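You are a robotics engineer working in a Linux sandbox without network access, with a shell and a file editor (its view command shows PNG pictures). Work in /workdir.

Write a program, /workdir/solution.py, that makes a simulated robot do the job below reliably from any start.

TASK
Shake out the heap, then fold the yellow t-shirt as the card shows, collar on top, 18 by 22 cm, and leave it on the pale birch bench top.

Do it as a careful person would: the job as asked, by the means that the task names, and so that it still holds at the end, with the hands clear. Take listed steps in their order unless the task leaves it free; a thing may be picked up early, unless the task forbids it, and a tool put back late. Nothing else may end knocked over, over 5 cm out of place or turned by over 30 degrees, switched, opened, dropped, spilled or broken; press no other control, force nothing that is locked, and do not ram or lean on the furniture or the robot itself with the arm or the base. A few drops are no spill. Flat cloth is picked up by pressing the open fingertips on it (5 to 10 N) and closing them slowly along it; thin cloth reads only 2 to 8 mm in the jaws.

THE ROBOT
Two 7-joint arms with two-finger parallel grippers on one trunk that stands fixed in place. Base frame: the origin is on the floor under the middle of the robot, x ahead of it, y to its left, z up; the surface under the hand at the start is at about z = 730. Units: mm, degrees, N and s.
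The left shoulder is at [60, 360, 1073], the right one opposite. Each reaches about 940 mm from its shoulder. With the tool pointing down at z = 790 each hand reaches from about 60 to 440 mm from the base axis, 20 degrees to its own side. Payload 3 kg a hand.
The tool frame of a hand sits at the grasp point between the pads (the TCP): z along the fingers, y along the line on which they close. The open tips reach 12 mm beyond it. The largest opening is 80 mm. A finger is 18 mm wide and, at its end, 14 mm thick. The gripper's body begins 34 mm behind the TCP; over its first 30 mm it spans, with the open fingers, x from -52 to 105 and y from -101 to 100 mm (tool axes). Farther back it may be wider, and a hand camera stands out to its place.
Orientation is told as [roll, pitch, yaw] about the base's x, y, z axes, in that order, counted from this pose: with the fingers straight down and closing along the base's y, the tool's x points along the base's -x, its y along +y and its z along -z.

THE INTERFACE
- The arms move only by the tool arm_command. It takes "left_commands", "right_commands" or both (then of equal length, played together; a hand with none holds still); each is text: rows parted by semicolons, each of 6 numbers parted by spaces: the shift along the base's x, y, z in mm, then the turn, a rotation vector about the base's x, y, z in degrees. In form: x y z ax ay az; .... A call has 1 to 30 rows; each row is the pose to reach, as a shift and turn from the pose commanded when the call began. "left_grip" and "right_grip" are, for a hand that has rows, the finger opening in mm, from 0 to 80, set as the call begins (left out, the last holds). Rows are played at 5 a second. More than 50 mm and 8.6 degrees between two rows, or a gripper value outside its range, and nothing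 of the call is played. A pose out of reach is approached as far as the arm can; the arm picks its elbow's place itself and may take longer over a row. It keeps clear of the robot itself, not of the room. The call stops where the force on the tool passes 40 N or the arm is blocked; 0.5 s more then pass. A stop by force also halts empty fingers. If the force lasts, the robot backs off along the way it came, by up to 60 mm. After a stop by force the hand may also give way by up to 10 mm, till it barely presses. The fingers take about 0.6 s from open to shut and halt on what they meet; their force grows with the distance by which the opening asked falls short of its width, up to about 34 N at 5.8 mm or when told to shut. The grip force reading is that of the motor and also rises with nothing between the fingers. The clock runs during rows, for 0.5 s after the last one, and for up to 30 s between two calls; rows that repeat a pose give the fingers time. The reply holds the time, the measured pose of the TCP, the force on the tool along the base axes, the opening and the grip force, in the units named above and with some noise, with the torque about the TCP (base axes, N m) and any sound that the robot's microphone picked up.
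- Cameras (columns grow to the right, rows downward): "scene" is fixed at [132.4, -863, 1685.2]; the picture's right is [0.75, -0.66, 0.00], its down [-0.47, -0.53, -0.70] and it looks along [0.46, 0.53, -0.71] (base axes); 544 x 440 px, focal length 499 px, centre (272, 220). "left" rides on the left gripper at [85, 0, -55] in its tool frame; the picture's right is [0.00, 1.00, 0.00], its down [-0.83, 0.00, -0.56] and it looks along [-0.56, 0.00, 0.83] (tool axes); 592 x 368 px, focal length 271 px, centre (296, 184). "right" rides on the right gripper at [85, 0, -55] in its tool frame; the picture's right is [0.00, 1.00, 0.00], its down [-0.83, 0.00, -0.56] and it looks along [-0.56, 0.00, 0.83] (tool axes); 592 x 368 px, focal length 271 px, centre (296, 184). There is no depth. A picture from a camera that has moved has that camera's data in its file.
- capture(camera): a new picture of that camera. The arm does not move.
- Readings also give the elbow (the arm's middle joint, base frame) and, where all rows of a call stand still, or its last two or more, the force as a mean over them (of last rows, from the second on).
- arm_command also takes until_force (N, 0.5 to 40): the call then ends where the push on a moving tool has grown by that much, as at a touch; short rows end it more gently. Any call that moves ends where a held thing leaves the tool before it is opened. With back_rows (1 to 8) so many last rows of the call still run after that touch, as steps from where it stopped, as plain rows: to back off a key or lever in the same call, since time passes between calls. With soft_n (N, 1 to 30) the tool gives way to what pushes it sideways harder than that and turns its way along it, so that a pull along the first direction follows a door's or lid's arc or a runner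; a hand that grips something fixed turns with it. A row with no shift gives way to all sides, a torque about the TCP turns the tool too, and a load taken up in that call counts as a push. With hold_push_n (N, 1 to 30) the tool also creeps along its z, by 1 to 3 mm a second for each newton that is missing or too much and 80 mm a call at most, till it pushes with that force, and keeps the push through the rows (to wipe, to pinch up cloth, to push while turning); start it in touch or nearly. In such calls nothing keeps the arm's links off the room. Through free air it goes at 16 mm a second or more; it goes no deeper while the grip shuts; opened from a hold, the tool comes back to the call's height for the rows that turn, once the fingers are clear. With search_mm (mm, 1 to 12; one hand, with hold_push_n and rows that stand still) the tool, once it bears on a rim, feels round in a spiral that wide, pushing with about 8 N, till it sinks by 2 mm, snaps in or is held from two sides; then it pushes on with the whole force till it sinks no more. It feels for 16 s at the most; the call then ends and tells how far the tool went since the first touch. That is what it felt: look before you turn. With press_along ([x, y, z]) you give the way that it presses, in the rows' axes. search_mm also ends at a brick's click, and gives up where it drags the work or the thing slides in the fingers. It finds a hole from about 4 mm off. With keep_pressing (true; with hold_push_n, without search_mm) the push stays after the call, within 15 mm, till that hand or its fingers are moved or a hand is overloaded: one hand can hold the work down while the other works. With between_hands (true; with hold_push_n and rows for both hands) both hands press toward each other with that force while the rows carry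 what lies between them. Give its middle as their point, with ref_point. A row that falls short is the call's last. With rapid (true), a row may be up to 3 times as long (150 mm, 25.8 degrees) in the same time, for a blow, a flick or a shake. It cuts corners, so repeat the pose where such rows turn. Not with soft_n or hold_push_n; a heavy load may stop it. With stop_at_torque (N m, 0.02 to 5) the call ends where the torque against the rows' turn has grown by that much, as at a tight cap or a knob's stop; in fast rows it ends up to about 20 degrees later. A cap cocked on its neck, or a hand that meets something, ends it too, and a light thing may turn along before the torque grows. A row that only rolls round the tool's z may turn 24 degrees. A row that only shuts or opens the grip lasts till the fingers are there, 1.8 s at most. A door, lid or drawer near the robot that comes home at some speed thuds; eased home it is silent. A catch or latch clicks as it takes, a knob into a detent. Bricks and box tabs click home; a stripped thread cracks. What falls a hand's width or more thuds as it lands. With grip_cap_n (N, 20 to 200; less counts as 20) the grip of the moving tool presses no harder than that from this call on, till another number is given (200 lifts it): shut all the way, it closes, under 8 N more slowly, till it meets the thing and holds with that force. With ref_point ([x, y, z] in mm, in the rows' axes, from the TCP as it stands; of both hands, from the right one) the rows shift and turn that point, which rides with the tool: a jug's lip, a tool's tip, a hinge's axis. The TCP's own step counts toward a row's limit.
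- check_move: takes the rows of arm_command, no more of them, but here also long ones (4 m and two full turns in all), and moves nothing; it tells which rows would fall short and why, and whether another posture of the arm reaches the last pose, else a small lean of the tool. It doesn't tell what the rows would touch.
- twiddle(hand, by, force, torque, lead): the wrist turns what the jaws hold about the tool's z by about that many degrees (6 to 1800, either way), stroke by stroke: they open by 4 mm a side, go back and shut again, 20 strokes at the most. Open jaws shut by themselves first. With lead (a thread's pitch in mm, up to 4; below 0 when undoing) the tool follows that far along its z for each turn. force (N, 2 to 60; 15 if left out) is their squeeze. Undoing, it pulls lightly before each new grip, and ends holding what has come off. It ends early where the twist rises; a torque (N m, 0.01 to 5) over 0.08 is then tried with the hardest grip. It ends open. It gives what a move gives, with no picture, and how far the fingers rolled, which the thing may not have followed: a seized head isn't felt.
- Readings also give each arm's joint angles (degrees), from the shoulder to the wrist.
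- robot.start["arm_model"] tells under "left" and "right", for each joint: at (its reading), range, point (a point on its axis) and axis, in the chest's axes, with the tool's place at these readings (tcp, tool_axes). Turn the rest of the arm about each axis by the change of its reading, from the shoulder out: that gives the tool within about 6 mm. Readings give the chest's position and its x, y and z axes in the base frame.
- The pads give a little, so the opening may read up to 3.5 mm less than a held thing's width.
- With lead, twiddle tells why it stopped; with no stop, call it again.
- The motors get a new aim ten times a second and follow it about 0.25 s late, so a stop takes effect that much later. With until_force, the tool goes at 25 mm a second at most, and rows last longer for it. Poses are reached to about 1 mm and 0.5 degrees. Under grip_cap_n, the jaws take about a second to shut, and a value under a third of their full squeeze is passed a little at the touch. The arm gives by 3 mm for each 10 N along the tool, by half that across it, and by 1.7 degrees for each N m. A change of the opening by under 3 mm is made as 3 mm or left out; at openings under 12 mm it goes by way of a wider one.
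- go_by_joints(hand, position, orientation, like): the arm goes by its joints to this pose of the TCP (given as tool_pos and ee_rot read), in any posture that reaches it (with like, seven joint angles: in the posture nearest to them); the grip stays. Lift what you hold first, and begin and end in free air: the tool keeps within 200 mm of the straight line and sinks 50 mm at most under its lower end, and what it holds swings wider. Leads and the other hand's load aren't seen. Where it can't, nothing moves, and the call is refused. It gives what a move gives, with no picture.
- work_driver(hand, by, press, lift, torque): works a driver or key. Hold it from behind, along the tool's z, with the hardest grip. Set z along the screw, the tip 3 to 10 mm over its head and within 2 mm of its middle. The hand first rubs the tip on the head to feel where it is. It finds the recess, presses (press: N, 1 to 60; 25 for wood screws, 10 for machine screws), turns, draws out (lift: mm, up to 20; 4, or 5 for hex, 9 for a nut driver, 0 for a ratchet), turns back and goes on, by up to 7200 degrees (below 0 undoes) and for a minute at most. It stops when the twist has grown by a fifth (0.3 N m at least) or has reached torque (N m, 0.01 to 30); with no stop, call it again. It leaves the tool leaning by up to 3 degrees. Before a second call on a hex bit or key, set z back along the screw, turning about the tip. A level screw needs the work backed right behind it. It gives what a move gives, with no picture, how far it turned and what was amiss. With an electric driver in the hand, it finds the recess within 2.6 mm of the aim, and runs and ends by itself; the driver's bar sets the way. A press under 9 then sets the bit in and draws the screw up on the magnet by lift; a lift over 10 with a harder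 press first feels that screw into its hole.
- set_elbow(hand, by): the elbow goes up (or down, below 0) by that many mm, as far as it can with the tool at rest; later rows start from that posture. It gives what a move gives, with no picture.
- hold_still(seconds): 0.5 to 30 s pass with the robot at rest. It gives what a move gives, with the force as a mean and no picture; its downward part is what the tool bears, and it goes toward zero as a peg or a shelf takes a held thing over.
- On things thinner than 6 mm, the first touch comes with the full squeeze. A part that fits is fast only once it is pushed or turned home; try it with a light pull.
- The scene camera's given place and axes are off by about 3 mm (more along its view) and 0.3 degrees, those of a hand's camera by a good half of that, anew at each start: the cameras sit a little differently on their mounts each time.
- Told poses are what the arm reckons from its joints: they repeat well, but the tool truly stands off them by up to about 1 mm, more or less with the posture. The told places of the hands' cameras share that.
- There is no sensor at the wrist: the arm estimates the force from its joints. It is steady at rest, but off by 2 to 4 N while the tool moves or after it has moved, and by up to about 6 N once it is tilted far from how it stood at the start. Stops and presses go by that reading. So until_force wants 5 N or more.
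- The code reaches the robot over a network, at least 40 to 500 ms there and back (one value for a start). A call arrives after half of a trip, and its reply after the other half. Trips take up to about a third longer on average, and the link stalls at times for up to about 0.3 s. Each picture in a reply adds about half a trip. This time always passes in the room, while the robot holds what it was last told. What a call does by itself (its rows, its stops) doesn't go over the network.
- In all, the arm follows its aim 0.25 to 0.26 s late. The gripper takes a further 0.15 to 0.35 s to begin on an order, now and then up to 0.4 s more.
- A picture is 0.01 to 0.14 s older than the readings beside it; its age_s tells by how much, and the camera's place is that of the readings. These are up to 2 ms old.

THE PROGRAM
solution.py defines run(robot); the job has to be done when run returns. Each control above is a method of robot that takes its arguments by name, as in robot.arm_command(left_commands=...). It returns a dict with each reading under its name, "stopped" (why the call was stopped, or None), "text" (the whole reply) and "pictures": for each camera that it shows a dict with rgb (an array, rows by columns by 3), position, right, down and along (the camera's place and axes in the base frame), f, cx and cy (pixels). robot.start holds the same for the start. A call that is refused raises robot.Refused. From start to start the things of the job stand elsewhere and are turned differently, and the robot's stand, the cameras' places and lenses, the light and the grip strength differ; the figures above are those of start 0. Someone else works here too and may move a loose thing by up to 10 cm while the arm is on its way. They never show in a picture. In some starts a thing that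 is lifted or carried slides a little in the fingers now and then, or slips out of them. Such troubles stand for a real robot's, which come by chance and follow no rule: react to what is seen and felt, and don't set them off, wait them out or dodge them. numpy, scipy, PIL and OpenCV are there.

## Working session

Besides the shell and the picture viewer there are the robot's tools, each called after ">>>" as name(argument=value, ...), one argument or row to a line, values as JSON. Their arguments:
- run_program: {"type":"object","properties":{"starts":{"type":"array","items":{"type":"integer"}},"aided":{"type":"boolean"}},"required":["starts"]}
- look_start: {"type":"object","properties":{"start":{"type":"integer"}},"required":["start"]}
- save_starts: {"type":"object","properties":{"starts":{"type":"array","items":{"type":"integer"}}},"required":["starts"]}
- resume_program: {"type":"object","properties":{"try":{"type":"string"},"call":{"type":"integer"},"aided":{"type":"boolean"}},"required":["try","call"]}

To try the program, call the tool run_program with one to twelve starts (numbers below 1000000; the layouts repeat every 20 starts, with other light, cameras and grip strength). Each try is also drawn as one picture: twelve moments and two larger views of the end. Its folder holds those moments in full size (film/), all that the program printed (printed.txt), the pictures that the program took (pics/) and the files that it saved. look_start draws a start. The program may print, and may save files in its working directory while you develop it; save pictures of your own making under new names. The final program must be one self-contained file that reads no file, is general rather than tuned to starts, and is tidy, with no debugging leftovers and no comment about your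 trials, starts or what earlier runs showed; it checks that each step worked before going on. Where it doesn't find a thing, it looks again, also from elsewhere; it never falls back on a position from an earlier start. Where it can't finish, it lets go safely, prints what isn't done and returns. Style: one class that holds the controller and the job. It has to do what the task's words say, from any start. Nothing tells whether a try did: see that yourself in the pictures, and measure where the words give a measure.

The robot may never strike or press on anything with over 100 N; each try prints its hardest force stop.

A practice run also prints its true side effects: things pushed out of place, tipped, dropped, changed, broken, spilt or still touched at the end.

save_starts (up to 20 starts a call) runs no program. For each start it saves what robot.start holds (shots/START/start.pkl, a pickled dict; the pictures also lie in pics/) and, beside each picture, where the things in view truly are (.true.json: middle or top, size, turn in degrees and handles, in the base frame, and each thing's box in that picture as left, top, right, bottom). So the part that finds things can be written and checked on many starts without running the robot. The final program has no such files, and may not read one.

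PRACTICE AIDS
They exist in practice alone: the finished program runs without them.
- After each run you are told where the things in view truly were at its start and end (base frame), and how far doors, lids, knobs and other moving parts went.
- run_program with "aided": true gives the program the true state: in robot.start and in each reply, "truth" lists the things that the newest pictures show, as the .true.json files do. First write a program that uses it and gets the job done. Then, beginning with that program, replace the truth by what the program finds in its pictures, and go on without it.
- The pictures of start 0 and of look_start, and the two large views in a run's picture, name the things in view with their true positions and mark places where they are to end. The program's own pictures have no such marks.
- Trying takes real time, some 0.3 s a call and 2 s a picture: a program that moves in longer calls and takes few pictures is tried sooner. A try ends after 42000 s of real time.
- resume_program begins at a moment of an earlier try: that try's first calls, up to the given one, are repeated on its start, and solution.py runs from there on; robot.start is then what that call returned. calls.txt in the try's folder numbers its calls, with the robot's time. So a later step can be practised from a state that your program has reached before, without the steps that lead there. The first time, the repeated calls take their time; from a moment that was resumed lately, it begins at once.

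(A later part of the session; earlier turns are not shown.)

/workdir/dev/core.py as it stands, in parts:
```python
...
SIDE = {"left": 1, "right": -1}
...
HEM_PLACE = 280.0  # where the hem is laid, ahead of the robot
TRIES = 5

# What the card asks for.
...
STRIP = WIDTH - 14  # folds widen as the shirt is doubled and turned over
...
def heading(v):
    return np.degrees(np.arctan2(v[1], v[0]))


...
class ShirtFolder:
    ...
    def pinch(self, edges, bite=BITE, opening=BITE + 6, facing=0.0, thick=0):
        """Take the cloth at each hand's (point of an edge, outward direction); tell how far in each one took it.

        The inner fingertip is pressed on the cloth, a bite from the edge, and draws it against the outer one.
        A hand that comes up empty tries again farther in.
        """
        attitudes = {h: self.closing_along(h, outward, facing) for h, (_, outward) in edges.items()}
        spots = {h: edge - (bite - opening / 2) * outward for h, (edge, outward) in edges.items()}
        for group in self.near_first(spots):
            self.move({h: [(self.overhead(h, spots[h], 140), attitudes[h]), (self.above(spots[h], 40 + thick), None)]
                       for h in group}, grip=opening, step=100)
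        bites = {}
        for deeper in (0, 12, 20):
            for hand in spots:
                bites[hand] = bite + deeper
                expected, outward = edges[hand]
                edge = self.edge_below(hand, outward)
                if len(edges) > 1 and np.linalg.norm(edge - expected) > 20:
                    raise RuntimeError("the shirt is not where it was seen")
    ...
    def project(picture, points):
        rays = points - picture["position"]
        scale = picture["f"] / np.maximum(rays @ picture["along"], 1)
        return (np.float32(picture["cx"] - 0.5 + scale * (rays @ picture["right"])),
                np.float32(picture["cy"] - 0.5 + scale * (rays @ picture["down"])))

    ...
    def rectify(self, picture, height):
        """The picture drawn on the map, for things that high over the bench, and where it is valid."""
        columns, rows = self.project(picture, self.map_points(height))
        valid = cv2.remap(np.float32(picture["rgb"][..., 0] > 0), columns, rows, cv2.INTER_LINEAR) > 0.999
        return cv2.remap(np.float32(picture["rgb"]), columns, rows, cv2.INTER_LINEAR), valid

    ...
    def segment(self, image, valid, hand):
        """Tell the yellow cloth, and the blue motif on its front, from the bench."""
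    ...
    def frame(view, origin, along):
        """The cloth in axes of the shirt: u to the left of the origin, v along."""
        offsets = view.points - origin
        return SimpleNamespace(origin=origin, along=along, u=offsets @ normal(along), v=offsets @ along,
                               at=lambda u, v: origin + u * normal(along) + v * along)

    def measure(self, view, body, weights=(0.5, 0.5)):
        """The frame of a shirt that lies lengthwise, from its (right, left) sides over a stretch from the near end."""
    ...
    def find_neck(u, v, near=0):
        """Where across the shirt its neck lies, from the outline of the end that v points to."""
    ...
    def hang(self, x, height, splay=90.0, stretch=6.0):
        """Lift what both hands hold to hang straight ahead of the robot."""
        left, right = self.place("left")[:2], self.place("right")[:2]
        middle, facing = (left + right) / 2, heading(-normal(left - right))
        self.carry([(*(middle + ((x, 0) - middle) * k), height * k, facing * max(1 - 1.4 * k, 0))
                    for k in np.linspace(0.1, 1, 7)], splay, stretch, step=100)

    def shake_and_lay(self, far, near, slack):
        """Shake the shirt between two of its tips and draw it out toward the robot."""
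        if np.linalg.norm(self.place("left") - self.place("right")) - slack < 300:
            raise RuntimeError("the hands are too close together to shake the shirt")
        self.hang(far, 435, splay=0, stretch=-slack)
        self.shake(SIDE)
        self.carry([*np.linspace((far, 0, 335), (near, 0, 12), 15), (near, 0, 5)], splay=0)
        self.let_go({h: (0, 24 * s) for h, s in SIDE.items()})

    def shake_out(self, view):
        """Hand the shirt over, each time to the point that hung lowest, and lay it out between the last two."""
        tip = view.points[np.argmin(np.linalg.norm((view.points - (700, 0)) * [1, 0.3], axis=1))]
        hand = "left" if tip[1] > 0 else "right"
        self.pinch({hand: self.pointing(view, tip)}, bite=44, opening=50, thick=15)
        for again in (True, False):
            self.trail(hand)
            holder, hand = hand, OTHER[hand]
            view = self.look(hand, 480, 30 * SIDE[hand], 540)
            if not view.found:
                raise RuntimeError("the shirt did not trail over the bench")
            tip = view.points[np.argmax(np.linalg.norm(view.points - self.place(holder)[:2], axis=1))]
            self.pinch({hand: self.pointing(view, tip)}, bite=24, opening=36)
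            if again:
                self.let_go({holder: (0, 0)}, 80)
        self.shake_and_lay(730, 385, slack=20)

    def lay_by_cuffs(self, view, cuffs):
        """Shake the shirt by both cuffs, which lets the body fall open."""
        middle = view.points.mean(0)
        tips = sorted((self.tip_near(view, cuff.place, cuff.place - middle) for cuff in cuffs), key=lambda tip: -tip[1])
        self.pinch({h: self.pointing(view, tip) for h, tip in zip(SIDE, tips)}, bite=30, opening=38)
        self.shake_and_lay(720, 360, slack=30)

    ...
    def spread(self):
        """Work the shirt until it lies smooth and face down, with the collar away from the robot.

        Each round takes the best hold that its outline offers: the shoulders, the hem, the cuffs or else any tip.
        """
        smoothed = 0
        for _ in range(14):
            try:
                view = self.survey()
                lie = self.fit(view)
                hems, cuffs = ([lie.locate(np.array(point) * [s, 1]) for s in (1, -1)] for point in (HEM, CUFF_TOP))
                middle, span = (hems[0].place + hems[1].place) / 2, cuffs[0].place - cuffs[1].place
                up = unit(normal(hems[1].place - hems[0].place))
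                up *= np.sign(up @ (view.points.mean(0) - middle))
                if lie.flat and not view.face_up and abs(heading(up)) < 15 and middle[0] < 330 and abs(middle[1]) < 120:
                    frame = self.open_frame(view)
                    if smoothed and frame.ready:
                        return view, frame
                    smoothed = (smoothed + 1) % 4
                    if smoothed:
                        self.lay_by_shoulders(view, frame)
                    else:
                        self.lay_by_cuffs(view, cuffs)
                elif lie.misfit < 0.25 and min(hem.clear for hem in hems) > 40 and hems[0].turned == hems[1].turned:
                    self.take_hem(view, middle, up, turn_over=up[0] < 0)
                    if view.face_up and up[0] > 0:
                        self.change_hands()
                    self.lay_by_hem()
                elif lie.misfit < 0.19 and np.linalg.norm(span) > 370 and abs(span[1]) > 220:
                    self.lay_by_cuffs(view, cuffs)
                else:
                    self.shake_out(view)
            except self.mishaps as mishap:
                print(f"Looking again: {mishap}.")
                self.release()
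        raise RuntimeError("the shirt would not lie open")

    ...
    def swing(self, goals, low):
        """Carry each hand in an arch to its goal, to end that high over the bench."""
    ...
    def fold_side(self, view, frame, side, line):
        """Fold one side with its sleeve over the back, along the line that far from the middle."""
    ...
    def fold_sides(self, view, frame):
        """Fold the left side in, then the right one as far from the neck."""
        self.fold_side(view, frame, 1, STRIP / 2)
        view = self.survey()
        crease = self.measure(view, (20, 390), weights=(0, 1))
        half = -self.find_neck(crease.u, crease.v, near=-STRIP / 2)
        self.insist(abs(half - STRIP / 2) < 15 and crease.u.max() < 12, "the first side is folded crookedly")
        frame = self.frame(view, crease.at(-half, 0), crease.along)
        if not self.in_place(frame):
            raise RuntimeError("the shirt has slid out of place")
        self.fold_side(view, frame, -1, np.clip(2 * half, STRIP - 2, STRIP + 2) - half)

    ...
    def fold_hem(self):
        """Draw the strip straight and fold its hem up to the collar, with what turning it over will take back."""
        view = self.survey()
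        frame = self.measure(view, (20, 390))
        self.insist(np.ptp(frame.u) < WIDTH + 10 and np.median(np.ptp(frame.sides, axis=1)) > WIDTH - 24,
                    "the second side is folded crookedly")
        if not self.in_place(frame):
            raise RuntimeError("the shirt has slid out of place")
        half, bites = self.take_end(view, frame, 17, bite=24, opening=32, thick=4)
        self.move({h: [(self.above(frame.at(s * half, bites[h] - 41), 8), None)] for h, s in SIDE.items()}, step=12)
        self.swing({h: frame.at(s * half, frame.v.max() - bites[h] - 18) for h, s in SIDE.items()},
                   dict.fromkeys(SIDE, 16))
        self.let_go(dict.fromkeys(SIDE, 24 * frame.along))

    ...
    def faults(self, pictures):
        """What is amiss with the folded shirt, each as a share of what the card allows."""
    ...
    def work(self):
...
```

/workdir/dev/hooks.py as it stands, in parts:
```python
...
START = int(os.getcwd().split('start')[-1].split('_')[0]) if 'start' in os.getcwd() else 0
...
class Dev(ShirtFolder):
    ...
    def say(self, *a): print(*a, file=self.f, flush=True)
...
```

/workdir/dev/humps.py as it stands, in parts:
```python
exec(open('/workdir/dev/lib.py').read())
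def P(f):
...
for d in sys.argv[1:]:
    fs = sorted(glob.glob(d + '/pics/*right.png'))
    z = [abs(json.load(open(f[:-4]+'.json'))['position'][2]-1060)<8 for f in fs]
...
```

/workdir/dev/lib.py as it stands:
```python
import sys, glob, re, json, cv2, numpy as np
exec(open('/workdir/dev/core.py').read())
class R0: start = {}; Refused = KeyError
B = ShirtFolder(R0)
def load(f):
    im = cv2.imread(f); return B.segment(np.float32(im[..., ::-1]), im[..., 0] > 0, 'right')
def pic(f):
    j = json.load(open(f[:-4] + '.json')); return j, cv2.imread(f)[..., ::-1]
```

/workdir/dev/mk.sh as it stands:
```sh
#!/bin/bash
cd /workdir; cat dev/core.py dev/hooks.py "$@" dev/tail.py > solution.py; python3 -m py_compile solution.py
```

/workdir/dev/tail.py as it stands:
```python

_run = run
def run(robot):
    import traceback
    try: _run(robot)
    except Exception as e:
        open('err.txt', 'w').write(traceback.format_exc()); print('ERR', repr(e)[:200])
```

View /workdir/tmp/a.png

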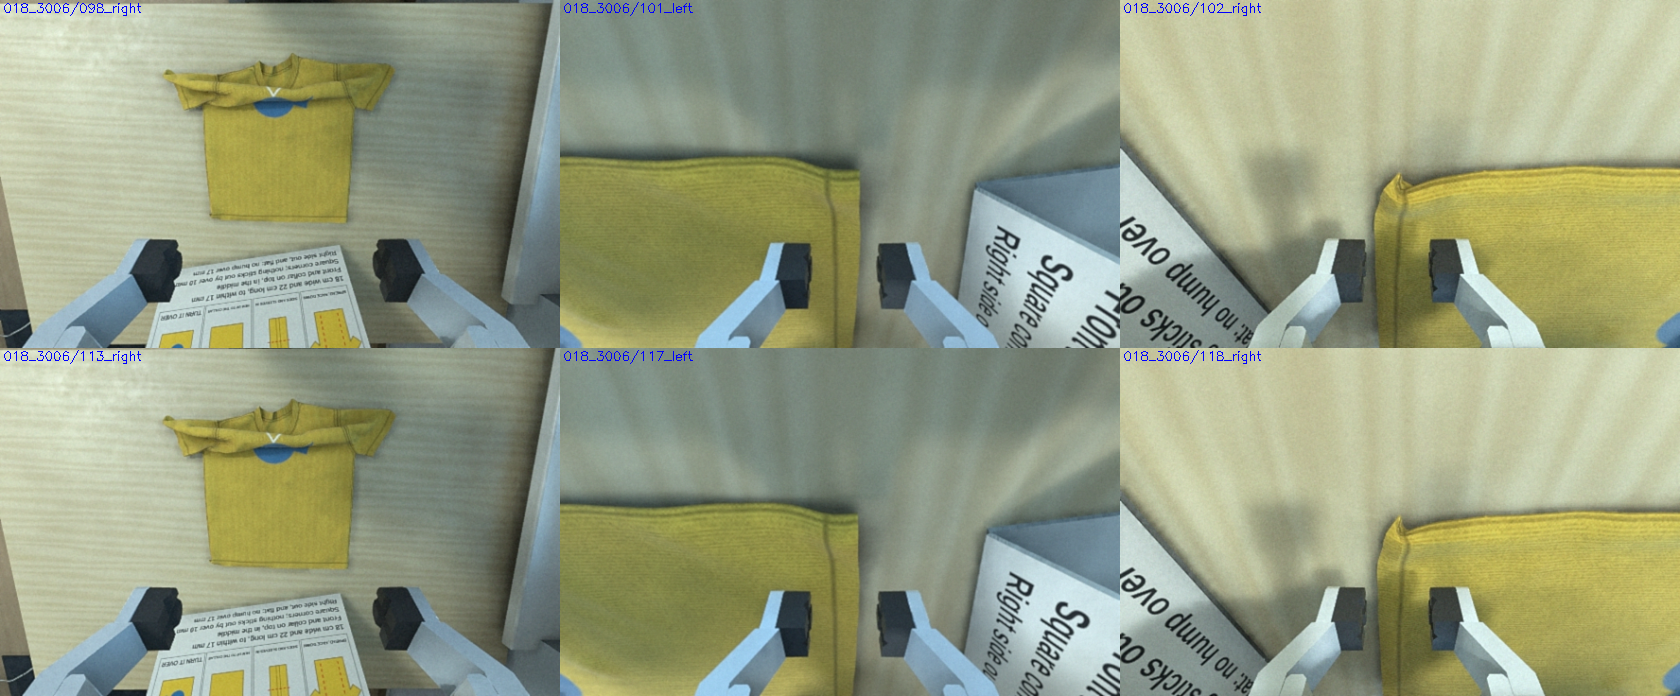

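```bash
cd /workdir; cat > dev/steps.py <<'E'
"""steps.py MINFAULT RUNDIR... : flat, half, strip, pack, done maps of each inspection whose worst fault is >= MINFAULT (or <= -MINFAULT)"""
exec(open('/workdir/dev/lib.py').read())
def P(f):
    j, rgb = pic(f); return dict({k: np.array(v) for k, v in j.items()}, rgb=np.maximum(rgb, 1))
rows=[]; lim=float(sys.argv[1])
for d in sys.argv[2:]:
    fs = sorted(glob.glob(d + '/pics/*right.png'), key=lambda f:int(f.split('/')[-1].split('_')[0]))
    z = np.array([json.load(open(f[:-4]+'.json'))['position'][2] for f in fs])
    for i in range(len(fs)-3):
        if not all(abs(z[i:i+4]-1060)<8): continue
        ps=[P(f) for f in fs[i:i+4]]; F=list(B.faults(ps).values())
        sv=[P(fs[k]) for k in range(i) if abs(z[k]-1300)<10][-5:-1]+[ps[-1]]
        maps=[B.rectify(p,h) for p,h in zip(sv,(3,3,3,3,12))]; V=[B.segment(*m,'right') for m in maps]
        c=B.measure(V[1],(20,390),weights=(0,1)); s=B.measure(V[2],(20,390)); p=B.measure(V[3],(20,180)); e=B.measure(V[4],(35,185))
        w=lambda f: np.round(np.ptp(f.sides,axis=1)[[0,len(f.sides)//2,-1]]).astype(int)
        print(d[5:].replace('start',''), f'half {-B.find_neck(c.u,c.v,-83)} strip',w(s),f'n{B.find_neck(s.u,s.v)} {heading(s.along):.1f} pack',w(p),f'{heading(p.along):.1f} y{p.origin[1]:.0f} done',w(e),f'{np.ptp(e.u):.0f}x{np.ptp(e.v):.0f} n{B.find_neck(e.u,-e.v)} worst {max(F):.2f}')
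        if max(F)<lim or (lim<0 and max(F)>-lim): continue
        ims=[m[0][40:370,360-h:360+h] for m,h in zip(maps,(180,180,85,85,85))]
        ims=[np.uint8(np.clip(m*215/np.percentile(m,97),0,255))[...,::-1] for m in ims]
        im=np.hstack(ims[2:]).copy(); cv2.putText(im,d[5:],(3,12),0,.45,(255,0,0),1); rows.append(im)
k=3; rows=rows[:9]; rows+=[rows[0]*0]*(-len(rows)%k)
cv2.imwrite('/workdir/tmp/a.png',np.vstack([np.hstack(rows[i:i+k]) for i in range(0,len(rows),k)]))
E
python3 dev/steps.py 0.75 runs/01[78]_start*; grep -h "FIT 5 " runs/01[5-7]*/log.txt | awk '{print $6}' | sort | uniq -c; python3 - <<'E'
import glob,re,json,numpy as np
X={}
for f in glob.glob('/workdir/runs/01[67]_*/log.txt'):
    for l in open(f):
        for p,r in re.findall(r'\| \w (\[.*?\]) (\[.*?\])',l):
            p,r=json.loads(p),json.loads(r)
            if p[2]<800 and p[0]>640: X.setdefault(l.split()[3],[]).append(p[0])
for k,v in X.items(): print(k,len(v),np.percentile(v,[50,90,100]))
E
```

```text
017_72 half 85 strip [170 173 161] n3 -2.4 pack [177 176 168] -2.1 y-2 done [185 176 173] 186x224 n-2 worst 0.55
017_72 half 90 strip [167 173 161] n-1 -0.5 pack [177 179 168] -0.9 y1 done [177 173 171] 181x219 n3 worst 0.71
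017_73 half 79 strip [171 173 161] n6 -1.0 pack [179 180 174] -0.1 y-7 done [174 176 176] 180x219 n7 worst 0.41
017_73 half 77 strip [172 169 161] n10 -4.6 pack [176 182 179] -3.6 y-6 done [177 176 171] 180x217 n4 worst 0.47
017_74 half 86 strip [165 171 162] n4 -2.3 pack [176 176 170] -2.8 y-6 done [177 176 173] 180x220 n9 worst 0.53
017_75 half 88 strip [171 168 159] n-6 0.4 pack [171 176 173] -2.3 y4 done [183 173 167] 185x220 n-3 worst 0.71
017_76 half 87 strip [164 168 158] n-3 -2.1 pack [174 179 162] -3.2 y6 done [180 177 170] 181x217 n1 worst 0.52
017_76 half 84 strip [165 167 161] n1 -0.5 pack [174 173 167] -0.4 y0 done [183 176 168] 186x223 n4 worst 0.70
017_77 half 83 strip [171 170 155] n4 1.7 pack [177 174 174] 1.8 y-7 done [173 170 167] 175x218 n3 worst 0.60
017_78 half 84 strip [161 161 150] n-1 -2.7 pack [171 177 176] 1.1 y2 done [182 176 165] 192x229 n15 worst 1.15
017_78 half 83 strip [176 167 155] n2 0.6 pack [171 176 176] 1.4 y-5 done [180 170 171] 181x221 n10 worst 0.76
017_79 half 86 strip [168 174 162] n0 2.4 pack [183 182 171] 2.2 y-10 done [182 183 173] 185x224 n-7 worst 0.59
017_79 half 84 strip [170 177 162] n5 -2.3 pack [185 186 167] -2.3 y-0 done [170 174 171] 178x216 n2 worst 0.55
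017_80 half 81 strip [168 168 162] n0 -1.0 pack [174 174 165] -1.7 y-6 done [185 183 173] 189x224 n5 worst 0.50
017_80 half 75 strip [168 171 158] n10 -2.8 pack [180 174 167] -2.1 y-8 done [182 179 179] 183x225 n19 worst 1.12
017_80 half 81 strip [165 170 161] n4 -1.8 pack [177 173 167] -0.7 y-8 done [180 180 174] 183x221 n2 worst 0.53
017_81 half 81 strip [167 167 163] n6 -4.0 pack [179 173 169] -3.6 y-4 done [179 173 170] 179x221 n-4 worst 0.59
017_82 half 84 strip [168 170 159] n2 -0.1 pack [176 179 168] 0.9 y2 done [174 175 169] 177x216 n1 worst 0.60
017_83 half 82 strip [170 170 161] n7 -3.7 pack [177 179 168] -2.1 y-5 done [176 171 171] 178x218 n2 worst 0.53
018_10013 half 86 strip [168 171 164] n2 0.6 pack [176 174 167] 1.8 y-14 done [191 179 171] 192x226 n4 worst 0.91
018_10013 half 81 strip [167 165 158] n3 -2.2 pack [174 176 162] -0.9 y4 done [201 189 171] 208x225 n23 worst 1.63
018_10013 half 88 strip [165 170 159] n-3 -1.0 pack [176 176 170] -3.2 y-1 done [168 176 173] 177x219 n2 worst 0.59
018_1004 half 95 strip [162 168 153] n-8 2.5 pack [177 177 168] 1.3 y-2 done [194 185 170] 195x222 n10 worst 0.89
018_1004 half 84 strip [168 176 159] n4 -2.1 pack [183 182 173] -2.3 y-1 done [174 176 173] 178x218 n5 worst 0.41
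018_11014 half 88 strip [173 171 159] n-3 0.6 pack [182 180 174] -0.3 y-1 done [193 181 174] 194x215 n7 worst 0.85
018_11014 half 82 strip [167 174 156] n3 0.1 pack [180 176 164] 2.7 y-17 done [170 171 174] 179x225 n-1 worst 0.43
018_12015 half 88 strip [171 176 165] n-2 -0.0 pack [182 179 170] 1.2 y-4 done [186 180 177] 190x221 n7 worst 0.73
018_2005 half 81 strip [167 168 161] n7 -1.4 pack [174 176 165] -0.2 y-6 done [176 174 167] 179x220 n5 worst 0.59
018_3006 half 82 strip [164 174 167] n5 0.4 pack [185 179 173] 1.7 y-13 done [185 182 177] 188x219 n10 worst 0.59
018_4007 half 82 strip [162 164 155] n4 -2.3 pack [176 171 164] -0.9 y-2 done [170 171 170] 175x218 n-3 worst 0.42
018_5008 half 86 strip [164 170 164] n2 -3.1 pack [176 177 171] -1.9 y2 done [183 177 171] 187x225 n5 worst 0.68
018_6009 half 83 strip [171 167 158] n1 1.4 pack [173 176 167] 1.1 y-8 done [180 174 170] 180x219 n8 worst 0.47
018_7010 half 76 strip [162 171 162] n9 -0.3 pack [173 174 167] 0.9 y-8 done [173 173 171] 175x214 n6 worst 0.70
018_8011 half 86 strip [168 168 156] n2 -1.8 pack [177 182 168] -0.8 y-1 done [177 174 171] 181x221 n9 worst 0.53
018_9012 half 88 strip [171 171 164] n0 0.5 pack [174 176 174] 0.7 y-4 done [191 183 170] 195x229 n17 worst 1.00
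018_9012 half 86 strip [171 170 165] n-2 0.5 pack [177 179 171] 0.5 y-13 done [185 183 171] 186x221 n-4 worst 0.35
     12 0
     24 False
pinch<pinch 492 [668.  693.9 719. ]
press_and_close<pinch 508 [667.5 692.  716. ]
carry<lay_by_shoulders 124 [664. 665. 666.]
swing<fold_hem 64 [674.5 682.  686. ]
```

View /workdir/tmp/a.png

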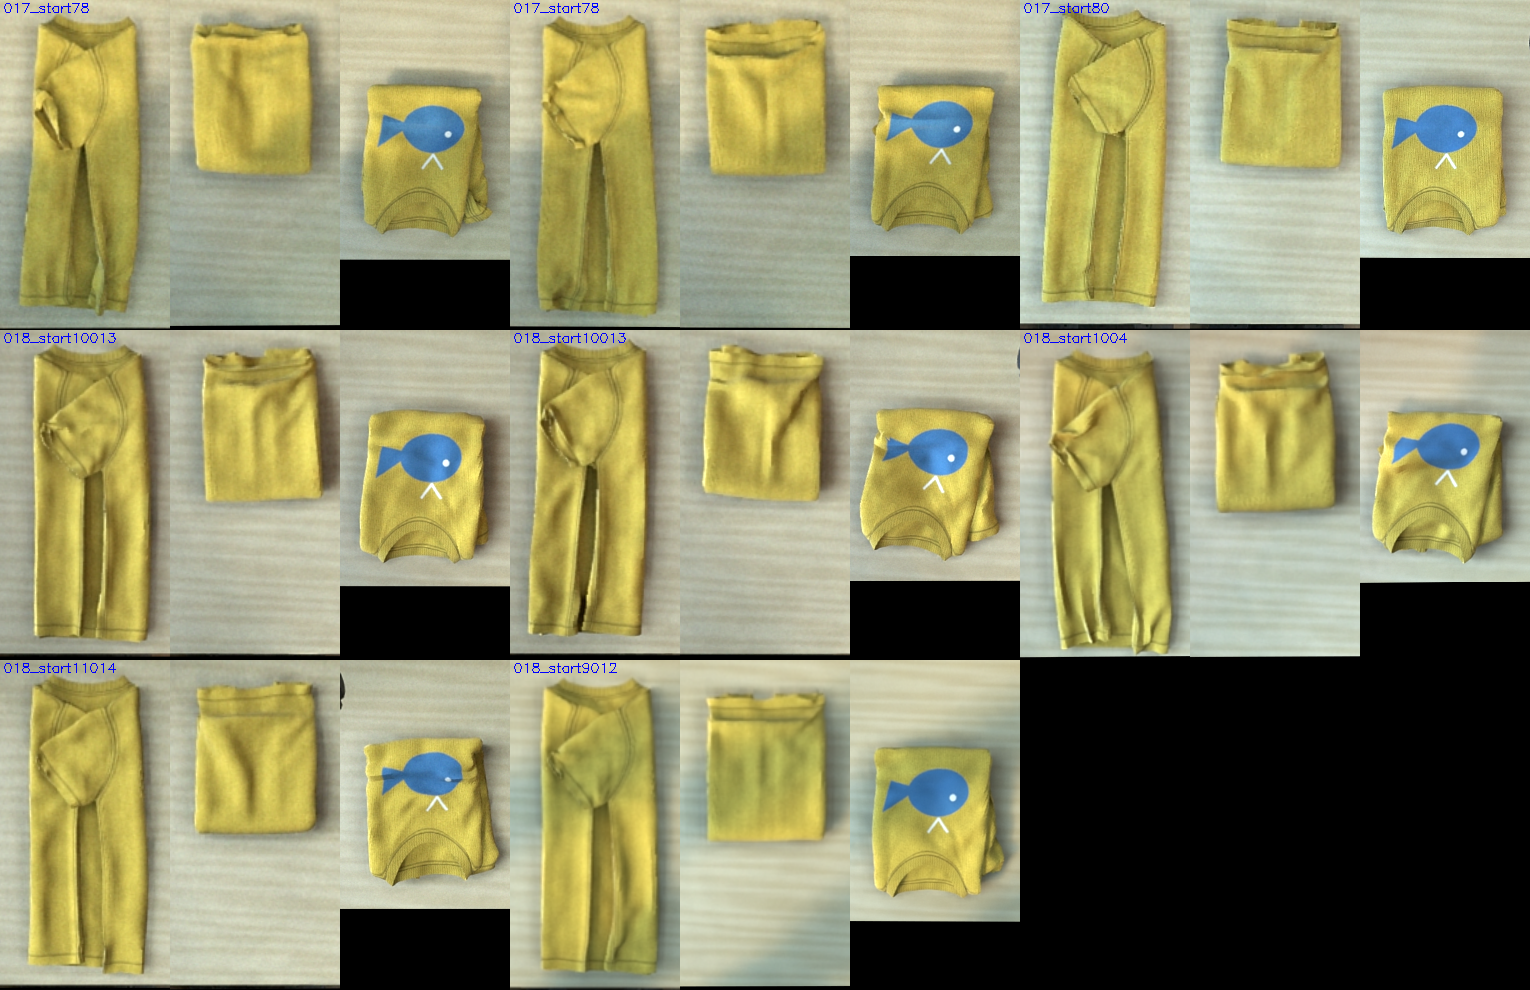

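```bash
cd /workdir; python3 - <<'E'
import glob,re,json,numpy as np
X={}
for f in glob.glob('/workdir/runs/01[67]_*/log.txt'):
    last=None; L=[l for l in open(f) if l.startswith('[') and '|' in l]
    for l,n in zip(L,L[1:]):
        P=[json.loads(p) for p,r in re.findall(r'\| \w (\[.*?\]) (\[.*?\])',l)]; tag=l.split()[3]
        if tag.startswith('let_go'): last=tag+(str(round(P[0][0]/5)*5) if 'shake_and' in tag else ''); X.setdefault('y '+last,[]).append(abs(P[0][1]))
        if tag.startswith('press') and 'press' not in n and max(p[0] for p in P)>640: X.setdefault(f'{last}->{n.split()[3]}',[]).append(max(p[0] for p in P))
for k,v in sorted(X.items()):
    if not k.startswith('y') or 'shake_and' in k: print(k,len(v),np.percentile(v,[0,50,90,100]).round())
E
cat dev/fake.py | head -60; sed -n 30,70p dev/mock.py | cut -c1-200
```

```text
let_go<fold_hem->trail<shake_out 1 [674. 674. 674. 674.]
let_go<fold_side->pinch<pinch 1 [692. 692. 692. 692.]
let_go<fold_side->trail<shake_out 3 [688. 690. 691. 691.]
let_go<lay_by_hem->carry<hang 41 [642. 664. 673. 684.]
let_go<lay_by_hem->pinch<pinch 1 [672. 672. 672. 672.]
let_go<lay_by_hem->trail<shake_out 1 [655. 655. 655. 655.]
let_go<lay_by_shoulders->carry<hang 25 [642. 673. 676. 689.]
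let_go<shake_and_lay365->carry<hang 2 [670. 670. 670. 670.]
let_go<shake_and_lay370->carry<hang 1 [666. 666. 666. 666.]
let_go<shake_and_lay375->carry<hang 7 [654. 676. 677. 678.]
let_go<shake_and_lay380->carry<hang 20 [660. 668. 676. 678.]
let_go<shake_and_lay385->carry<hang 24 [654. 688. 707. 716.]
let_go<shake_and_lay385->trail<shake_out 4 [641. 653. 676. 685.]
let_go<shake_and_lay390->carry<hang 18 [648. 696. 704. 710.]
y let_go<shake_and_lay365 2 [195. 196. 196. 196.]
y let_go<shake_and_lay370 1 [202. 202. 202. 202.]
y let_go<shake_and_lay375 7 [215. 219. 222. 224.]
y let_go<shake_and_lay380 20 [225. 233. 237. 239.]
y let_go<shake_and_lay385 41 [183. 245. 250. 251.]
y let_go<shake_and_lay390 21 [250. 254. 258. 262.]

import glob
SEQ = iter(os.environ['SEQ'].split())
def fake_look(self, hand="right", x=490, y=0, height=570):
    self.move({hand: [self.viewpoint(x, y, height)]}, grip=80, step=110)
    name = next(SEQ)
    if name[0] == '@':
        im = np.full(MAP_SHAPE + (3,), 150, 'u1'); k = name[1:]
        P = PATTERN.copy()
        if k in 'HSP': P[:, 0] = np.minimum(P[:, 0], 90)
        if k in 'SP': P[:, 0] = np.maximum(P[:, 0], -90)
        if k == 'P': P[:, 1] = np.maximum(P[:, 1], 215)
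        cv2.fillPoly(im, [np.int32([px((272 + v, u)) for u, v in P])], (40, 170, 190))
    else: im = cv2.imread('/workdir/runs/' + name.replace('_', '_start').replace('/', '/raw') + '.png')
    return self.segment(np.float32(im[..., ::-1]), im[..., 0] > 0, hand)
Dev.look = fake_look
Dev.edge_below = lambda s, h, o: s.edges[h][0]
    def hold_still(s,seconds): s.n+=1; return s.st()
    def arm_command(s,**a):
        s.n+=1
        rows={h:np.array([[float(v) for v in r.split()] for r in a[h+'_commands'].split(';')]) for h in SIDE if h+'_commands' in a}
        P0=dict(s.P); worst=(999,); far=0; near=999; j7=0
        for h in rows:
            q=np.vstack([np.zeros(6),rows[h]]); k=3 if a.get('rapid') else 1
            rr=R.from_rotvec(q[:,3:],degrees=True)
            assert len(q)<=31 and np.linalg.norm(np.diff(q[:,:3],axis=0),axis=1).max()<=50*k and np.degrees((rr[1:]*rr[:-1].inv()).magnitude()).max()<=8.6*k
        for i in range(len(rows[h])):
            for h in rows: s.P[h]=(P0[h][0]+rows[h][i,:3],R.from_rotvec(rows[h][i,3:],degrees=True)*P0[h][1]); far=max(far,skel(h,*s.P[h])[2]); near=min(near,skel(h,*s.P[h])[2])
            worst=min(worst,clear(s.P)+(i,[s.P[h][0].astype(int).tolist() for h in SIDE])); s.t+=.2
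        s.t+=.8; s.F=a.get('hold_push_n',0)
        for h in rows:
            if h+'_grip' in a: s.w[h]=max(a[h+'_grip'],4)
        if worst[0]<int(os.environ.get('C',70)) or far>708 or near<238: print(s.n,[f.function for f in inspect.stack()[1:8] if f.function not in ('f','command','move','both')][:2],worst,'reach',round(
        return s.st()
    def go_by_joints(s,hand,position,orientation,like):
        s.P[hand]=(np.array(position),R.from_euler('xyz',orientation,degrees=True)); s.t+=2; return s.st()
    def capture(s,camera):
        s.n+=1
        p,r=s.P.get(camera,s.P['left'])
        return dict(pictures={camera:dict(rgb=np.full((368,592,3),(130,125,110),'u1'),position=p+r.apply([-85,0,55]),right=r.apply([0,1.,0]),down=r.apply([.826,0,.564]),along=r.apply([.564,0,-.826]),f
if __name__=='__main__':
    d='/workdir/tmp/mock_start'+sys.argv[1]; os.makedirs(d,exist_ok=True); os.chdir(d)
    r=Robot(); runpy.run_path('/workdir/solution.py')['_run'](r); print('t',r.t)
```

```bash
cd /workdir; cp dev/core.py dev/core_018.py; python3 - <<'E'
s=open('dev/core.py').read()
def rep(a,b):
    global s
    assert s.count(a)==1,a
    s=s.replace(a,b)
rep('''TRIES = 5
''','''NEAR, FAR = 262.0, 695.0  # the fingers come down between the bench's edge and the card
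TRIES = 5
''')
rep('''        spots = {h: edge - (bite - opening / 2) * outward for h, (edge, outward) in edges.items()}
''','''        spots = {h: edge - (bite - opening / 2) * outward for h, (edge, outward) in edges.items()}
        if not all(NEAR < x < FAR for x, _ in spots.values()):
            raise RuntimeError("there is no room to take the cloth there")
''')
rep("def shake_and_lay(self, far, near, slack):","def shake_and_lay(self, slack):")
rep("self.hang(far, 435, splay=0, stretch=-slack)","self.hang(708, 435, splay=0, stretch=-slack)")
rep("np.linspace((far, 0, 335), (near, 0, 12), 15), (near, 0, 5)]","np.linspace((708, 0, 335), (355, 0, 12), 15), (355, 0, 5)]")
rep("self.shake_and_lay(730, 385, slack=20)","self.shake_and_lay(slack=20)")
rep("self.shake_and_lay(720, 360, slack=30)","self.shake_and_lay(slack=30)")
rep("def shake_out(self, view):","def shake_out(self, view, from_near=False):")
rep('''        tip = view.points[np.argmin(np.linalg.norm((view.points - (700, 0)) * [1, 0.3], axis=1))]
''','''        offsets = view.points - (NEAR if from_near else FAR, 0)
        tip = view.points[np.argmin(np.linalg.norm(offsets * [1, 0.3], axis=1))]
''')
rep('''or else any tip.
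''','''or else any tip.
        After two rounds that fail, it is shaken out afresh.
''')
rep("        smoothed = 0\n","        smoothed = failed = 0\n")
rep('''                if lie.flat and not view.face_up and abs(heading(up)) < 15 and middle[0] < 330 and abs(middle[1]) < 120:
''','''                lengthwise = abs(heading(up)) < 15 and middle[0] < HEM_PLACE + 50 and abs(middle[1]) < 120
                if failed > 1:
                    self.shake_out(view, from_near=failed % 2 == 0)
                elif lie.flat and lengthwise and not view.face_up:
''')
rep('''                    self.shake_out(view)
            except self.mishaps as mishap:
''','''                    self.shake_out(view)
                failed = 0
            except self.mishaps as mishap:
                failed += 1
''')
rep("self.fold_side(view, frame, 1, STRIP / 2)","self.fold_side(view, frame, 1, STRIP / 2 + 2)")
rep('''        self.swing({h: frame.at(s * half, frame.v.max() - bites[h] - 18) for h, s in SIDE.items()},''','''        self.swing({h: frame.at(s * half + 4, frame.v.max() - bites[h] - 18) for h, s in SIDE.items()},''')
open('dev/core.py','w').write(s)
E
cat > dev/r7.py <<'E'

class Test(Dev):
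    fakes = 2
    def faults(self, pictures):
        F = super().faults(pictures); self.say('  FINAL', np.round(list(F.values()), 2)); return F
    def fake(self, case):
        if START // 100 == case and self.fakes:
            self.fakes -= 1; raise RuntimeError('test')
    def take_hem(self, *a, **k):
        self.fake(2); super().take_hem(*a, **k)
    def lay_by_shoulders(self, *a, **k):
        self.fake(3); super().lay_by_shoulders(*a, **k)
TRIES = 1
def run(robot):
    Test(robot).work()
E
dev/mk.sh dev/r7.py; sed -n '/def spread/,/would not lie open/p' dev/core.py; awk 'length>120{print FNR": "length}' dev/core.py
```

```text
    def spread(self):
        """Work the shirt until it lies smooth and face down, with the collar away from the robot.

        Each round takes the best hold that its outline offers: the shoulders, the hem, the cuffs or else any tip.
        After two rounds that fail, it is shaken out afresh.
        """
        smoothed = failed = 0
        for _ in range(14):
            try:
                view = self.survey()
                lie = self.fit(view)
                hems, cuffs = ([lie.locate(np.array(point) * [s, 1]) for s in (1, -1)] for point in (HEM, CUFF_TOP))
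                middle, span = (hems[0].place + hems[1].place) / 2, cuffs[0].place - cuffs[1].place
                up = unit(normal(hems[1].place - hems[0].place))
                up *= np.sign(up @ (view.points.mean(0) - middle))
                lengthwise = abs(heading(up)) < 15 and middle[0] < HEM_PLACE + 50 and abs(middle[1]) < 120
                if failed > 1:
                    self.shake_out(view, from_near=failed % 2 == 0)
                elif lie.flat and lengthwise and not view.face_up:
                    frame = self.open_frame(view)
                    if smoothed and frame.ready:
                        return view, frame
                    smoothed = (smoothed + 1) % 4
                    if smoothed:
                        self.lay_by_shoulders(view, frame)
                    else:
                        self.lay_by_cuffs(view, cuffs)
                elif lie.misfit < 0.25 and min(hem.clear for hem in hems) > 40 and hems[0].turned == hems[1].turned:
                    self.take_hem(view, middle, up, turn_over=up[0] < 0)
                    if view.face_up and up[0] > 0:
                        self.change_hands()
                    self.lay_by_hem()
                elif lie.misfit < 0.19 and np.linalg.norm(span) > 370 and abs(span[1]) > 220:
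                    self.lay_by_cuffs(view, cuffs)
                else:
                    self.shake_out(view)
                failed = 0
            except self.mishaps as mishap:
                failed += 1
                print(f"Looking again: {mishap}.")
                self.release()
        raise RuntimeError("the shirt would not lie open")
```

>>> run_program(
  starts=[106,126,146,112,100,117,103,206,202,216,306,319],
  aided=true,
)

```text
start 106: the program ran to its end; ended at 493 s after 250 calls; force stops 0; side effects: none; picture: runs/019_start106/film.png
truly, at the start (base frame, mm): pale birch bench top top [650.0, -30.0, 730.0], turned -90.0 degrees; yellow t-shirt middle [493.0, -81.0, 762.0], its own corners (two of the hem, then the upper outer ends) [[414.0, -85.0, 731.0], [486.0, -76.0, 731.0], [542.0, -179.0, 731.0], [438.0, -4.0, 731.0]], the middle of its top edge [577.0, -103.0, 735.0], 20% lying open; folding card middle [900.0, -50.0, 863.0], turned -81.0 degrees
truly, at the end (base frame, mm): pale birch bench top top [650.0, -30.0, 730.0], turned -90.0 degrees; yellow t-shirt middle [512.0, -2.0, 743.0], its own corners (two of the hem, then the upper outer ends) [[399.0, -41.0, 739.0], [404.0, 27.0, 735.0], [505.0, -46.0, 744.0], [503.0, 64.0, 739.0]], the middle of its top edge [401.0, -10.0, 737.0], 24% lying open
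The shirt is folded as the card shows.

start 126: the program ran to its end; ended at 426 s after 212 calls; force stops 0; side effects: none; picture: runs/019_start126/film.png
truly, at the start (base frame, mm): pale birch bench top top [650.0, -30.0, 730.0], turned -90.0 degrees; yellow t-shirt middle [493.0, -81.0, 762.0], its own corners (two of the hem, then the upper outer ends) [[414.0, -86.0, 731.0], [486.0, -77.0, 731.0], [542.0, -179.0, 731.0], [438.0, -4.0, 731.0]], the middle of its top edge [577.0, -103.0, 735.0], 20% lying open; folding card middle [900.0, -50.0, 863.0], turned -81.0 degrees; handle of the big window middle [244.0, 619.0, 1177.0], turned to 0.0 degrees (shut 0.0, open 90.0)
truly, at the end (base frame, mm): pale birch bench top top [650.0, -30.0, 730.0], turned -90.0 degrees; yellow t-shirt middle [508.0, 2.0, 743.0], its own corners (two of the hem, then the upper outer ends) [[415.0, -9.0, 734.0], [405.0, 39.0, 736.0], [486.0, -68.0, 752.0], [483.0, 66.0, 739.0]], the middle of its top edge [399.0, 3.0, 743.0], 25% lying open; handle of the big window middle [244.0, 619.0, 1177.0], turned to 0.0 degrees (shut 0.0, open 90.0)
truly, parts that move: handle of the big window turns from 0 (shut) to 90 (open) degrees: 0 at the start, 0 to 0 on the way, 0 at the end
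The shirt is folded as the card shows.

start 146: the program ran to its end; ended at 377 s after 180 calls; force stops 0; side effects: none; picture: runs/019_start146/film.png
truly, at the start (base frame, mm): pale birch bench top top [650.0, -30.0, 730.0], turned -90.0 degrees; yellow t-shirt middle [493.0, -81.0, 762.0], its own corners (two of the hem, then the upper outer ends) [[414.0, -86.0, 731.0], [486.0, -77.0, 731.0], [542.0, -179.0, 731.0], [438.0, -4.0, 731.0]], the middle of its top edge [577.0, -103.0, 735.0], 20% lying open; handle of the big window middle [244.0, 619.0, 1177.0], turned to 0.0 degrees (shut 0.0, open 90.0)
truly, at the end (base frame, mm): pale birch bench top top [650.0, -30.0, 730.0], turned -90.0 degrees; yellow t-shirt middle [518.0, 7.0, 743.0], its own corners (two of the hem, then the upper outer ends) [[410.0, -29.0, 737.0], [409.0, 50.0, 736.0], [496.0, -47.0, 743.0], [521.0, 81.0, 740.0]], the middle of its top edge [405.0, 16.0, 733.0], 25% lying open; handle of the big window middle [244.0, 619.0, 1177.0], turned to 0.0 degrees (shut 0.0, open 90.0)
truly, parts that move: handle of the big window turns from 0 (shut) to 90 (open) degrees: 0 at the start, 0 to 0 on the way, 0 at the end
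The shirt is folded as the card shows.

start 112: the program ran to its end; ended at 696 s after 325 calls; force stops 0; side effects: none; picture: runs/019_start112/film.png
truly, at the start (base frame, mm): pale birch bench top top [650.0, -30.0, 730.0], turned -90.0 degrees; yellow t-shirt middle [493.0, -81.0, 762.0], its own corners (two of the hem, then the upper outer ends) [[414.0, -86.0, 731.0], [486.0, -77.0, 731.0], [542.0, -179.0, 731.0], [438.0, -4.0, 731.0]], the middle of its top edge [577.0, -103.0, 735.0], 20% lying open; folding card middle [903.0, -97.0, 863.0], turned -83.0 degrees; handle of the big window middle [244.0, 619.0, 1177.0], turned to 0.0 degrees (shut 0.0, open 90.0)
truly, at the end (base frame, mm): pale birch bench top top [650.0, -30.0, 730.0], turned -90.0 degrees; yellow t-shirt middle [511.0, 0.0, 744.0], its own corners (two of the hem, then the upper outer ends) [[408.0, -25.0, 734.0], [410.0, 32.0, 734.0], [488.0, -64.0, 747.0], [503.0, 66.0, 741.0]], the middle of its top edge [401.0, -6.0, 736.0], 24% lying open; handle of the big window middle [244.0, 619.0, 1177.0], turned to 0.0 degrees (shut 0.0, open 90.0)
truly, parts that move: handle of the big window turns from 0 (shut) to 90 (open) degrees: 0 at the start, 0 to 0 on the way, 0 at the end
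The shirt is folded as the card shows.

start 100: the program ran to its end; ended at 303 s after 134 calls; force stops 0; side effects: none; picture: runs/019_start100/film.png
truly, at the start (base frame, mm): pale birch bench top top [650.0, -30.0, 730.0], turned -90.0 degrees; yellow t-shirt middle [487.0, -99.0, 762.0], its own corners (two of the hem, then the upper outer ends) [[566.0, -95.0, 731.0], [494.0, -104.0, 731.0], [438.0, -1.0, 731.0], [542.0, -176.0, 731.0]], the middle of its top edge [403.0, -77.0, 735.0], 21% lying open; folding card middle [905.0, -131.0, 863.0], turned -84.0 degrees
truly, at the end (base frame, mm): pale birch bench top top [650.0, -30.0, 730.0], turned -90.0 degrees; yellow t-shirt middle [517.0, 0.0, 743.0], its own corners (two of the hem, then the upper outer ends) [[408.0, -34.0, 735.0], [407.0, 32.0, 735.0], [505.0, -65.0, 745.0], [505.0, 74.0, 739.0]], the middle of its top edge [405.0, -2.0, 735.0], 25% lying open
The shirt is folded as the card shows.

start 117: the program ran to its end; ended at 310 s after 132 calls; force stops 0; side effects: none; picture: runs/019_start117/film.png
truly, at the start (base frame, mm): pale birch bench top top [650.0, -30.0, 730.0], turned -90.0 degrees; yellow t-shirt middle [487.0, -99.0, 762.0], its own corners (two of the hem, then the upper outer ends) [[566.0, -95.0, 731.0], [494.0, -104.0, 731.0], [438.0, -1.0, 731.0], [542.0, -176.0, 731.0]], the middle of its top edge [403.0, -77.0, 735.0], 21% lying open
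truly, at the end (base frame, mm): pale birch bench top top [650.0, -30.0, 730.0], turned -90.0 degrees; yellow t-shirt middle [504.0, 3.0, 744.0], its own corners (two of the hem, then the upper outer ends) [[414.0, -18.0, 732.0], [404.0, 43.0, 733.0], [485.0, -54.0, 743.0], [486.0, 71.0, 741.0]], the middle of its top edge [400.0, 9.0, 735.0], 25% lying open
The shirt is folded as the card shows.

start 103: the program ran to its end; ended at 381 s after 187 calls; force stops 0; side effects: none; picture: runs/019_start103/film.png
truly, at the start (base frame, mm): pale birch bench top top [650.0, -30.0, 730.0], turned -90.0 degrees; yellow t-shirt middle [493.0, -81.0, 762.0], its own corners (two of the hem, then the upper outer ends) [[414.0, -86.0, 731.0], [486.0, -77.0, 731.0], [542.0, -179.0, 731.0], [438.0, -4.0, 731.0]], the middle of its top edge [577.0, -103.0, 735.0], 20% lying open; folding card middle [923.0, -108.0, 863.0], turned -93.0 degrees
truly, at the end (base frame, mm): pale birch bench top top [650.0, -30.0, 730.0], turned -90.0 degrees; yellow t-shirt middle [502.0, -1.0, 743.0], its own corners (two of the hem, then the upper outer ends) [[395.0, -35.0, 732.0], [393.0, 58.0, 737.0], [478.0, -61.0, 753.0], [476.0, 58.0, 741.0]], the middle of its top edge [390.0, -5.0, 738.0], 26% lying open
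The shirt is folded as the card shows.

start 206: the program ran to its end; ended at 444 s after 232 calls; force stops 0; side effects: none; picture: runs/019_start206/film.png
truly, at the start (base frame, mm): pale birch bench top top [650.0, -30.0, 730.0], turned -90.0 degrees; yellow t-shirt middle [493.0, -81.0, 762.0], its own corners (two of the hem, then the upper outer ends) [[414.0, -86.0, 731.0], [486.0, -77.0, 731.0], [542.0, -179.0, 731.0], [438.0, -4.0, 731.0]], the middle of its top edge [577.0, -103.0, 735.0], 20% lying open; folding card middle [900.0, -50.0, 863.0], turned -81.0 degrees
truly, at the end (base frame, mm): pale birch bench top top [650.0, -30.0, 730.0], turned -90.0 degrees; yellow t-shirt middle [512.0, 3.0, 743.0], its own corners (two of the hem, then the upper outer ends) [[405.0, -37.0, 736.0], [409.0, 28.0, 736.0], [479.0, -59.0, 751.0], [508.0, 73.0, 739.0]], the middle of its top edge [402.0, 0.0, 733.0], 25% lying open
truly, parts that move: sash of the big window turns from 0 (shut) to 80 (open) degrees: 0 at the start, 0 to 0 on the way, 0 at the end
Looking again: test.
Looking again: test.
Looking again: the arms would come too close to each other.
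The shirt is folded as the card shows.

start 202: the program ran to its end; ended at 417 s after 205 calls; force stops 0; side effects: none; picture: runs/019_start202/film.png
truly, at the start (base frame, mm): pale birch bench top top [650.0, -30.0, 730.0], turned -90.0 degrees; yellow t-shirt middle [487.0, -99.0, 762.0], its own corners (two of the hem, then the upper outer ends) [[566.0, -95.0, 731.0], [494.0, -104.0, 731.0], [438.0, -1.0, 731.0], [542.0, -176.0, 731.0]], the middle of its top edge [403.0, -77.0, 735.0], 21% lying open; folding card middle [907.0, -26.0, 863.0], turned -85.0 degrees
truly, at the end (base frame, mm): pale birch bench top top [650.0, -30.0, 730.0], turned -90.0 degrees; yellow t-shirt middle [523.0, -1.0, 743.0], its own corners (two of the hem, then the upper outer ends) [[413.0, -39.0, 738.0], [414.0, 37.0, 735.0], [511.0, -60.0, 748.0], [518.0, 70.0, 739.0]], the middle of its top edge [412.0, -10.0, 737.0], 25% lying open; handle of the big window middle [244.0, 619.0, 1177.0], turned to 0.0 degrees (shut 0.0, open 90.0)
truly, parts that move: sash of the big window turns from 0 (shut) to 80 (open) degrees: 0 at the start, 0 to 0 on the way, 0 at the end; handle of the big window turns from 0 (shut) to 90 (open) degrees: 0 at the start, 0 to 0 on the way, 0 at the end
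Looking again: test.
Looking again: test.
The shirt is folded as the card shows.

start 216: the program ran to its end; ended at 587 s after 306 calls; force stops 0; side effects: none; picture: runs/019_start216/film.png
truly, at the start (base frame, mm): pale birch bench top top [650.0, -30.0, 730.0], turned -90.0 degrees; yellow t-shirt middle [487.0, -99.0, 762.0], its own corners (two of the hem, then the upper outer ends) [[566.0, -95.0, 731.0], [494.0, -104.0, 731.0], [438.0, -1.0, 731.0], [542.0, -176.0, 731.0]], the middle of its top edge [403.0, -77.0, 735.0], 21% lying open; folding card middle [910.0, -149.0, 863.0], turned -95.0 degrees
truly, at the end (base frame, mm): pale birch bench top top [650.0, -30.0, 730.0], turned -90.0 degrees; yellow t-shirt middle [502.0, 2.0, 746.0], its own corners (two of the hem, then the upper outer ends) [[404.0, -45.0, 733.0], [412.0, 25.0, 733.0], [489.0, -64.0, 748.0], [499.0, 68.0, 748.0]], the middle of its top edge [401.0, 0.0, 740.0], 22% lying open
truly, parts that move: sash of the big window turns from 0 (shut) to 80 (open) degrees: 0 at the start, 0 to 0 on the way, 0 at the end
Looking again: test.
Looking again: test.
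The shirt is folded as the card shows.

start 306: the program ran to its end; ended at 578 s after 283 calls; force stops 0; side effects: none; picture: runs/019_start306/film.png
truly, at the start (base frame, mm): pale birch bench top top [650.0, -30.0, 730.0], turned -90.0 degrees; yellow t-shirt middle [493.0, -81.0, 762.0], its own corners (two of the hem, then the upper outer ends) [[414.0, -86.0, 731.0], [486.0, -77.0, 731.0], [542.0, -179.0, 731.0], [438.0, -4.0, 731.0]], the middle of its top edge [577.0, -103.0, 735.0], 20% lying open; folding card middle [900.0, -50.0, 863.0], turned -81.0 degrees; handle of the big window middle [244.0, 619.0, 1177.0], turned to 0.0 degrees (shut 0.0, open 90.0)
truly, at the end (base frame, mm): pale birch bench top top [650.0, -30.0, 730.0], turned -90.0 degrees; yellow t-shirt middle [520.0, -7.0, 733.0], its own corners (two of the hem, then the upper outer ends) [[283.0, -150.0, 732.0], [306.0, 164.0, 742.0], [652.0, 219.0, 739.0], [618.0, -252.0, 736.0]], the middle of its top edge [713.0, -20.0, 734.0], 98% lying open; handle of the big window middle [244.0, 619.0, 1177.0], turned to 0.0 degrees (shut 0.0, open 90.0)
truly, parts that move: handle of the big window turns from 0 (shut) to 90 (open) degrees: 0 at the start, 0 to 0 on the way, 0 at the end; sash of the big window turns from 0 (shut) to 80 (open) degrees: 0 at the start, 0 to 0 on the way, 0 at the end
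Looking again: test.
Looking again: test.
The folding is not done: the shirt would not lie open.

start 319: the program ran to its end; ended at 524 s after 279 calls; force stops 0; side effects: none; picture: runs/019_start319/film.png
truly, at the start (base frame, mm): pale birch bench top top [650.0, -30.0, 730.0], turned -90.0 degrees; yellow t-shirt middle [487.0, -99.0, 762.0], its own corners (two of the hem, then the upper outer ends) [[566.0, -95.0, 731.0], [494.0, -104.0, 731.0], [438.0, -1.0, 731.0], [542.0, -176.0, 731.0]], the middle of its top edge [403.0, -77.0, 735.0], 21% lying open; folding card middle [903.0, -44.0, 863.0], turned -90.0 degrees
truly, at the end (base frame, mm): pale birch bench top top [650.0, -30.0, 730.0], turned -90.0 degrees; yellow t-shirt middle [516.0, -2.0, 734.0], its own corners (two of the hem, then the upper outer ends) [[289.0, -159.0, 746.0], [291.0, 155.0, 738.0], [619.0, 239.0, 738.0], [625.0, -228.0, 737.0]], the middle of its top edge [710.0, 0.0, 732.0], 97% lying open; handle of the big window middle [244.0, 619.0, 1177.0], turned to 0.0 degrees (shut 0.0, open 90.0)
truly, parts that move: handle of the big window turns from 0 (shut) to 90 (open) degrees: 0 at the start, 0 to 0 on the way, 0 at the end; sash of the big window turns from 0 (shut) to 80 (open) degrees: 0 at the start, 0 to 0 on the way, 0 at the end
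Looking again: test.
Looking again: test.
The folding is not done: the shirt would not lie open.
```

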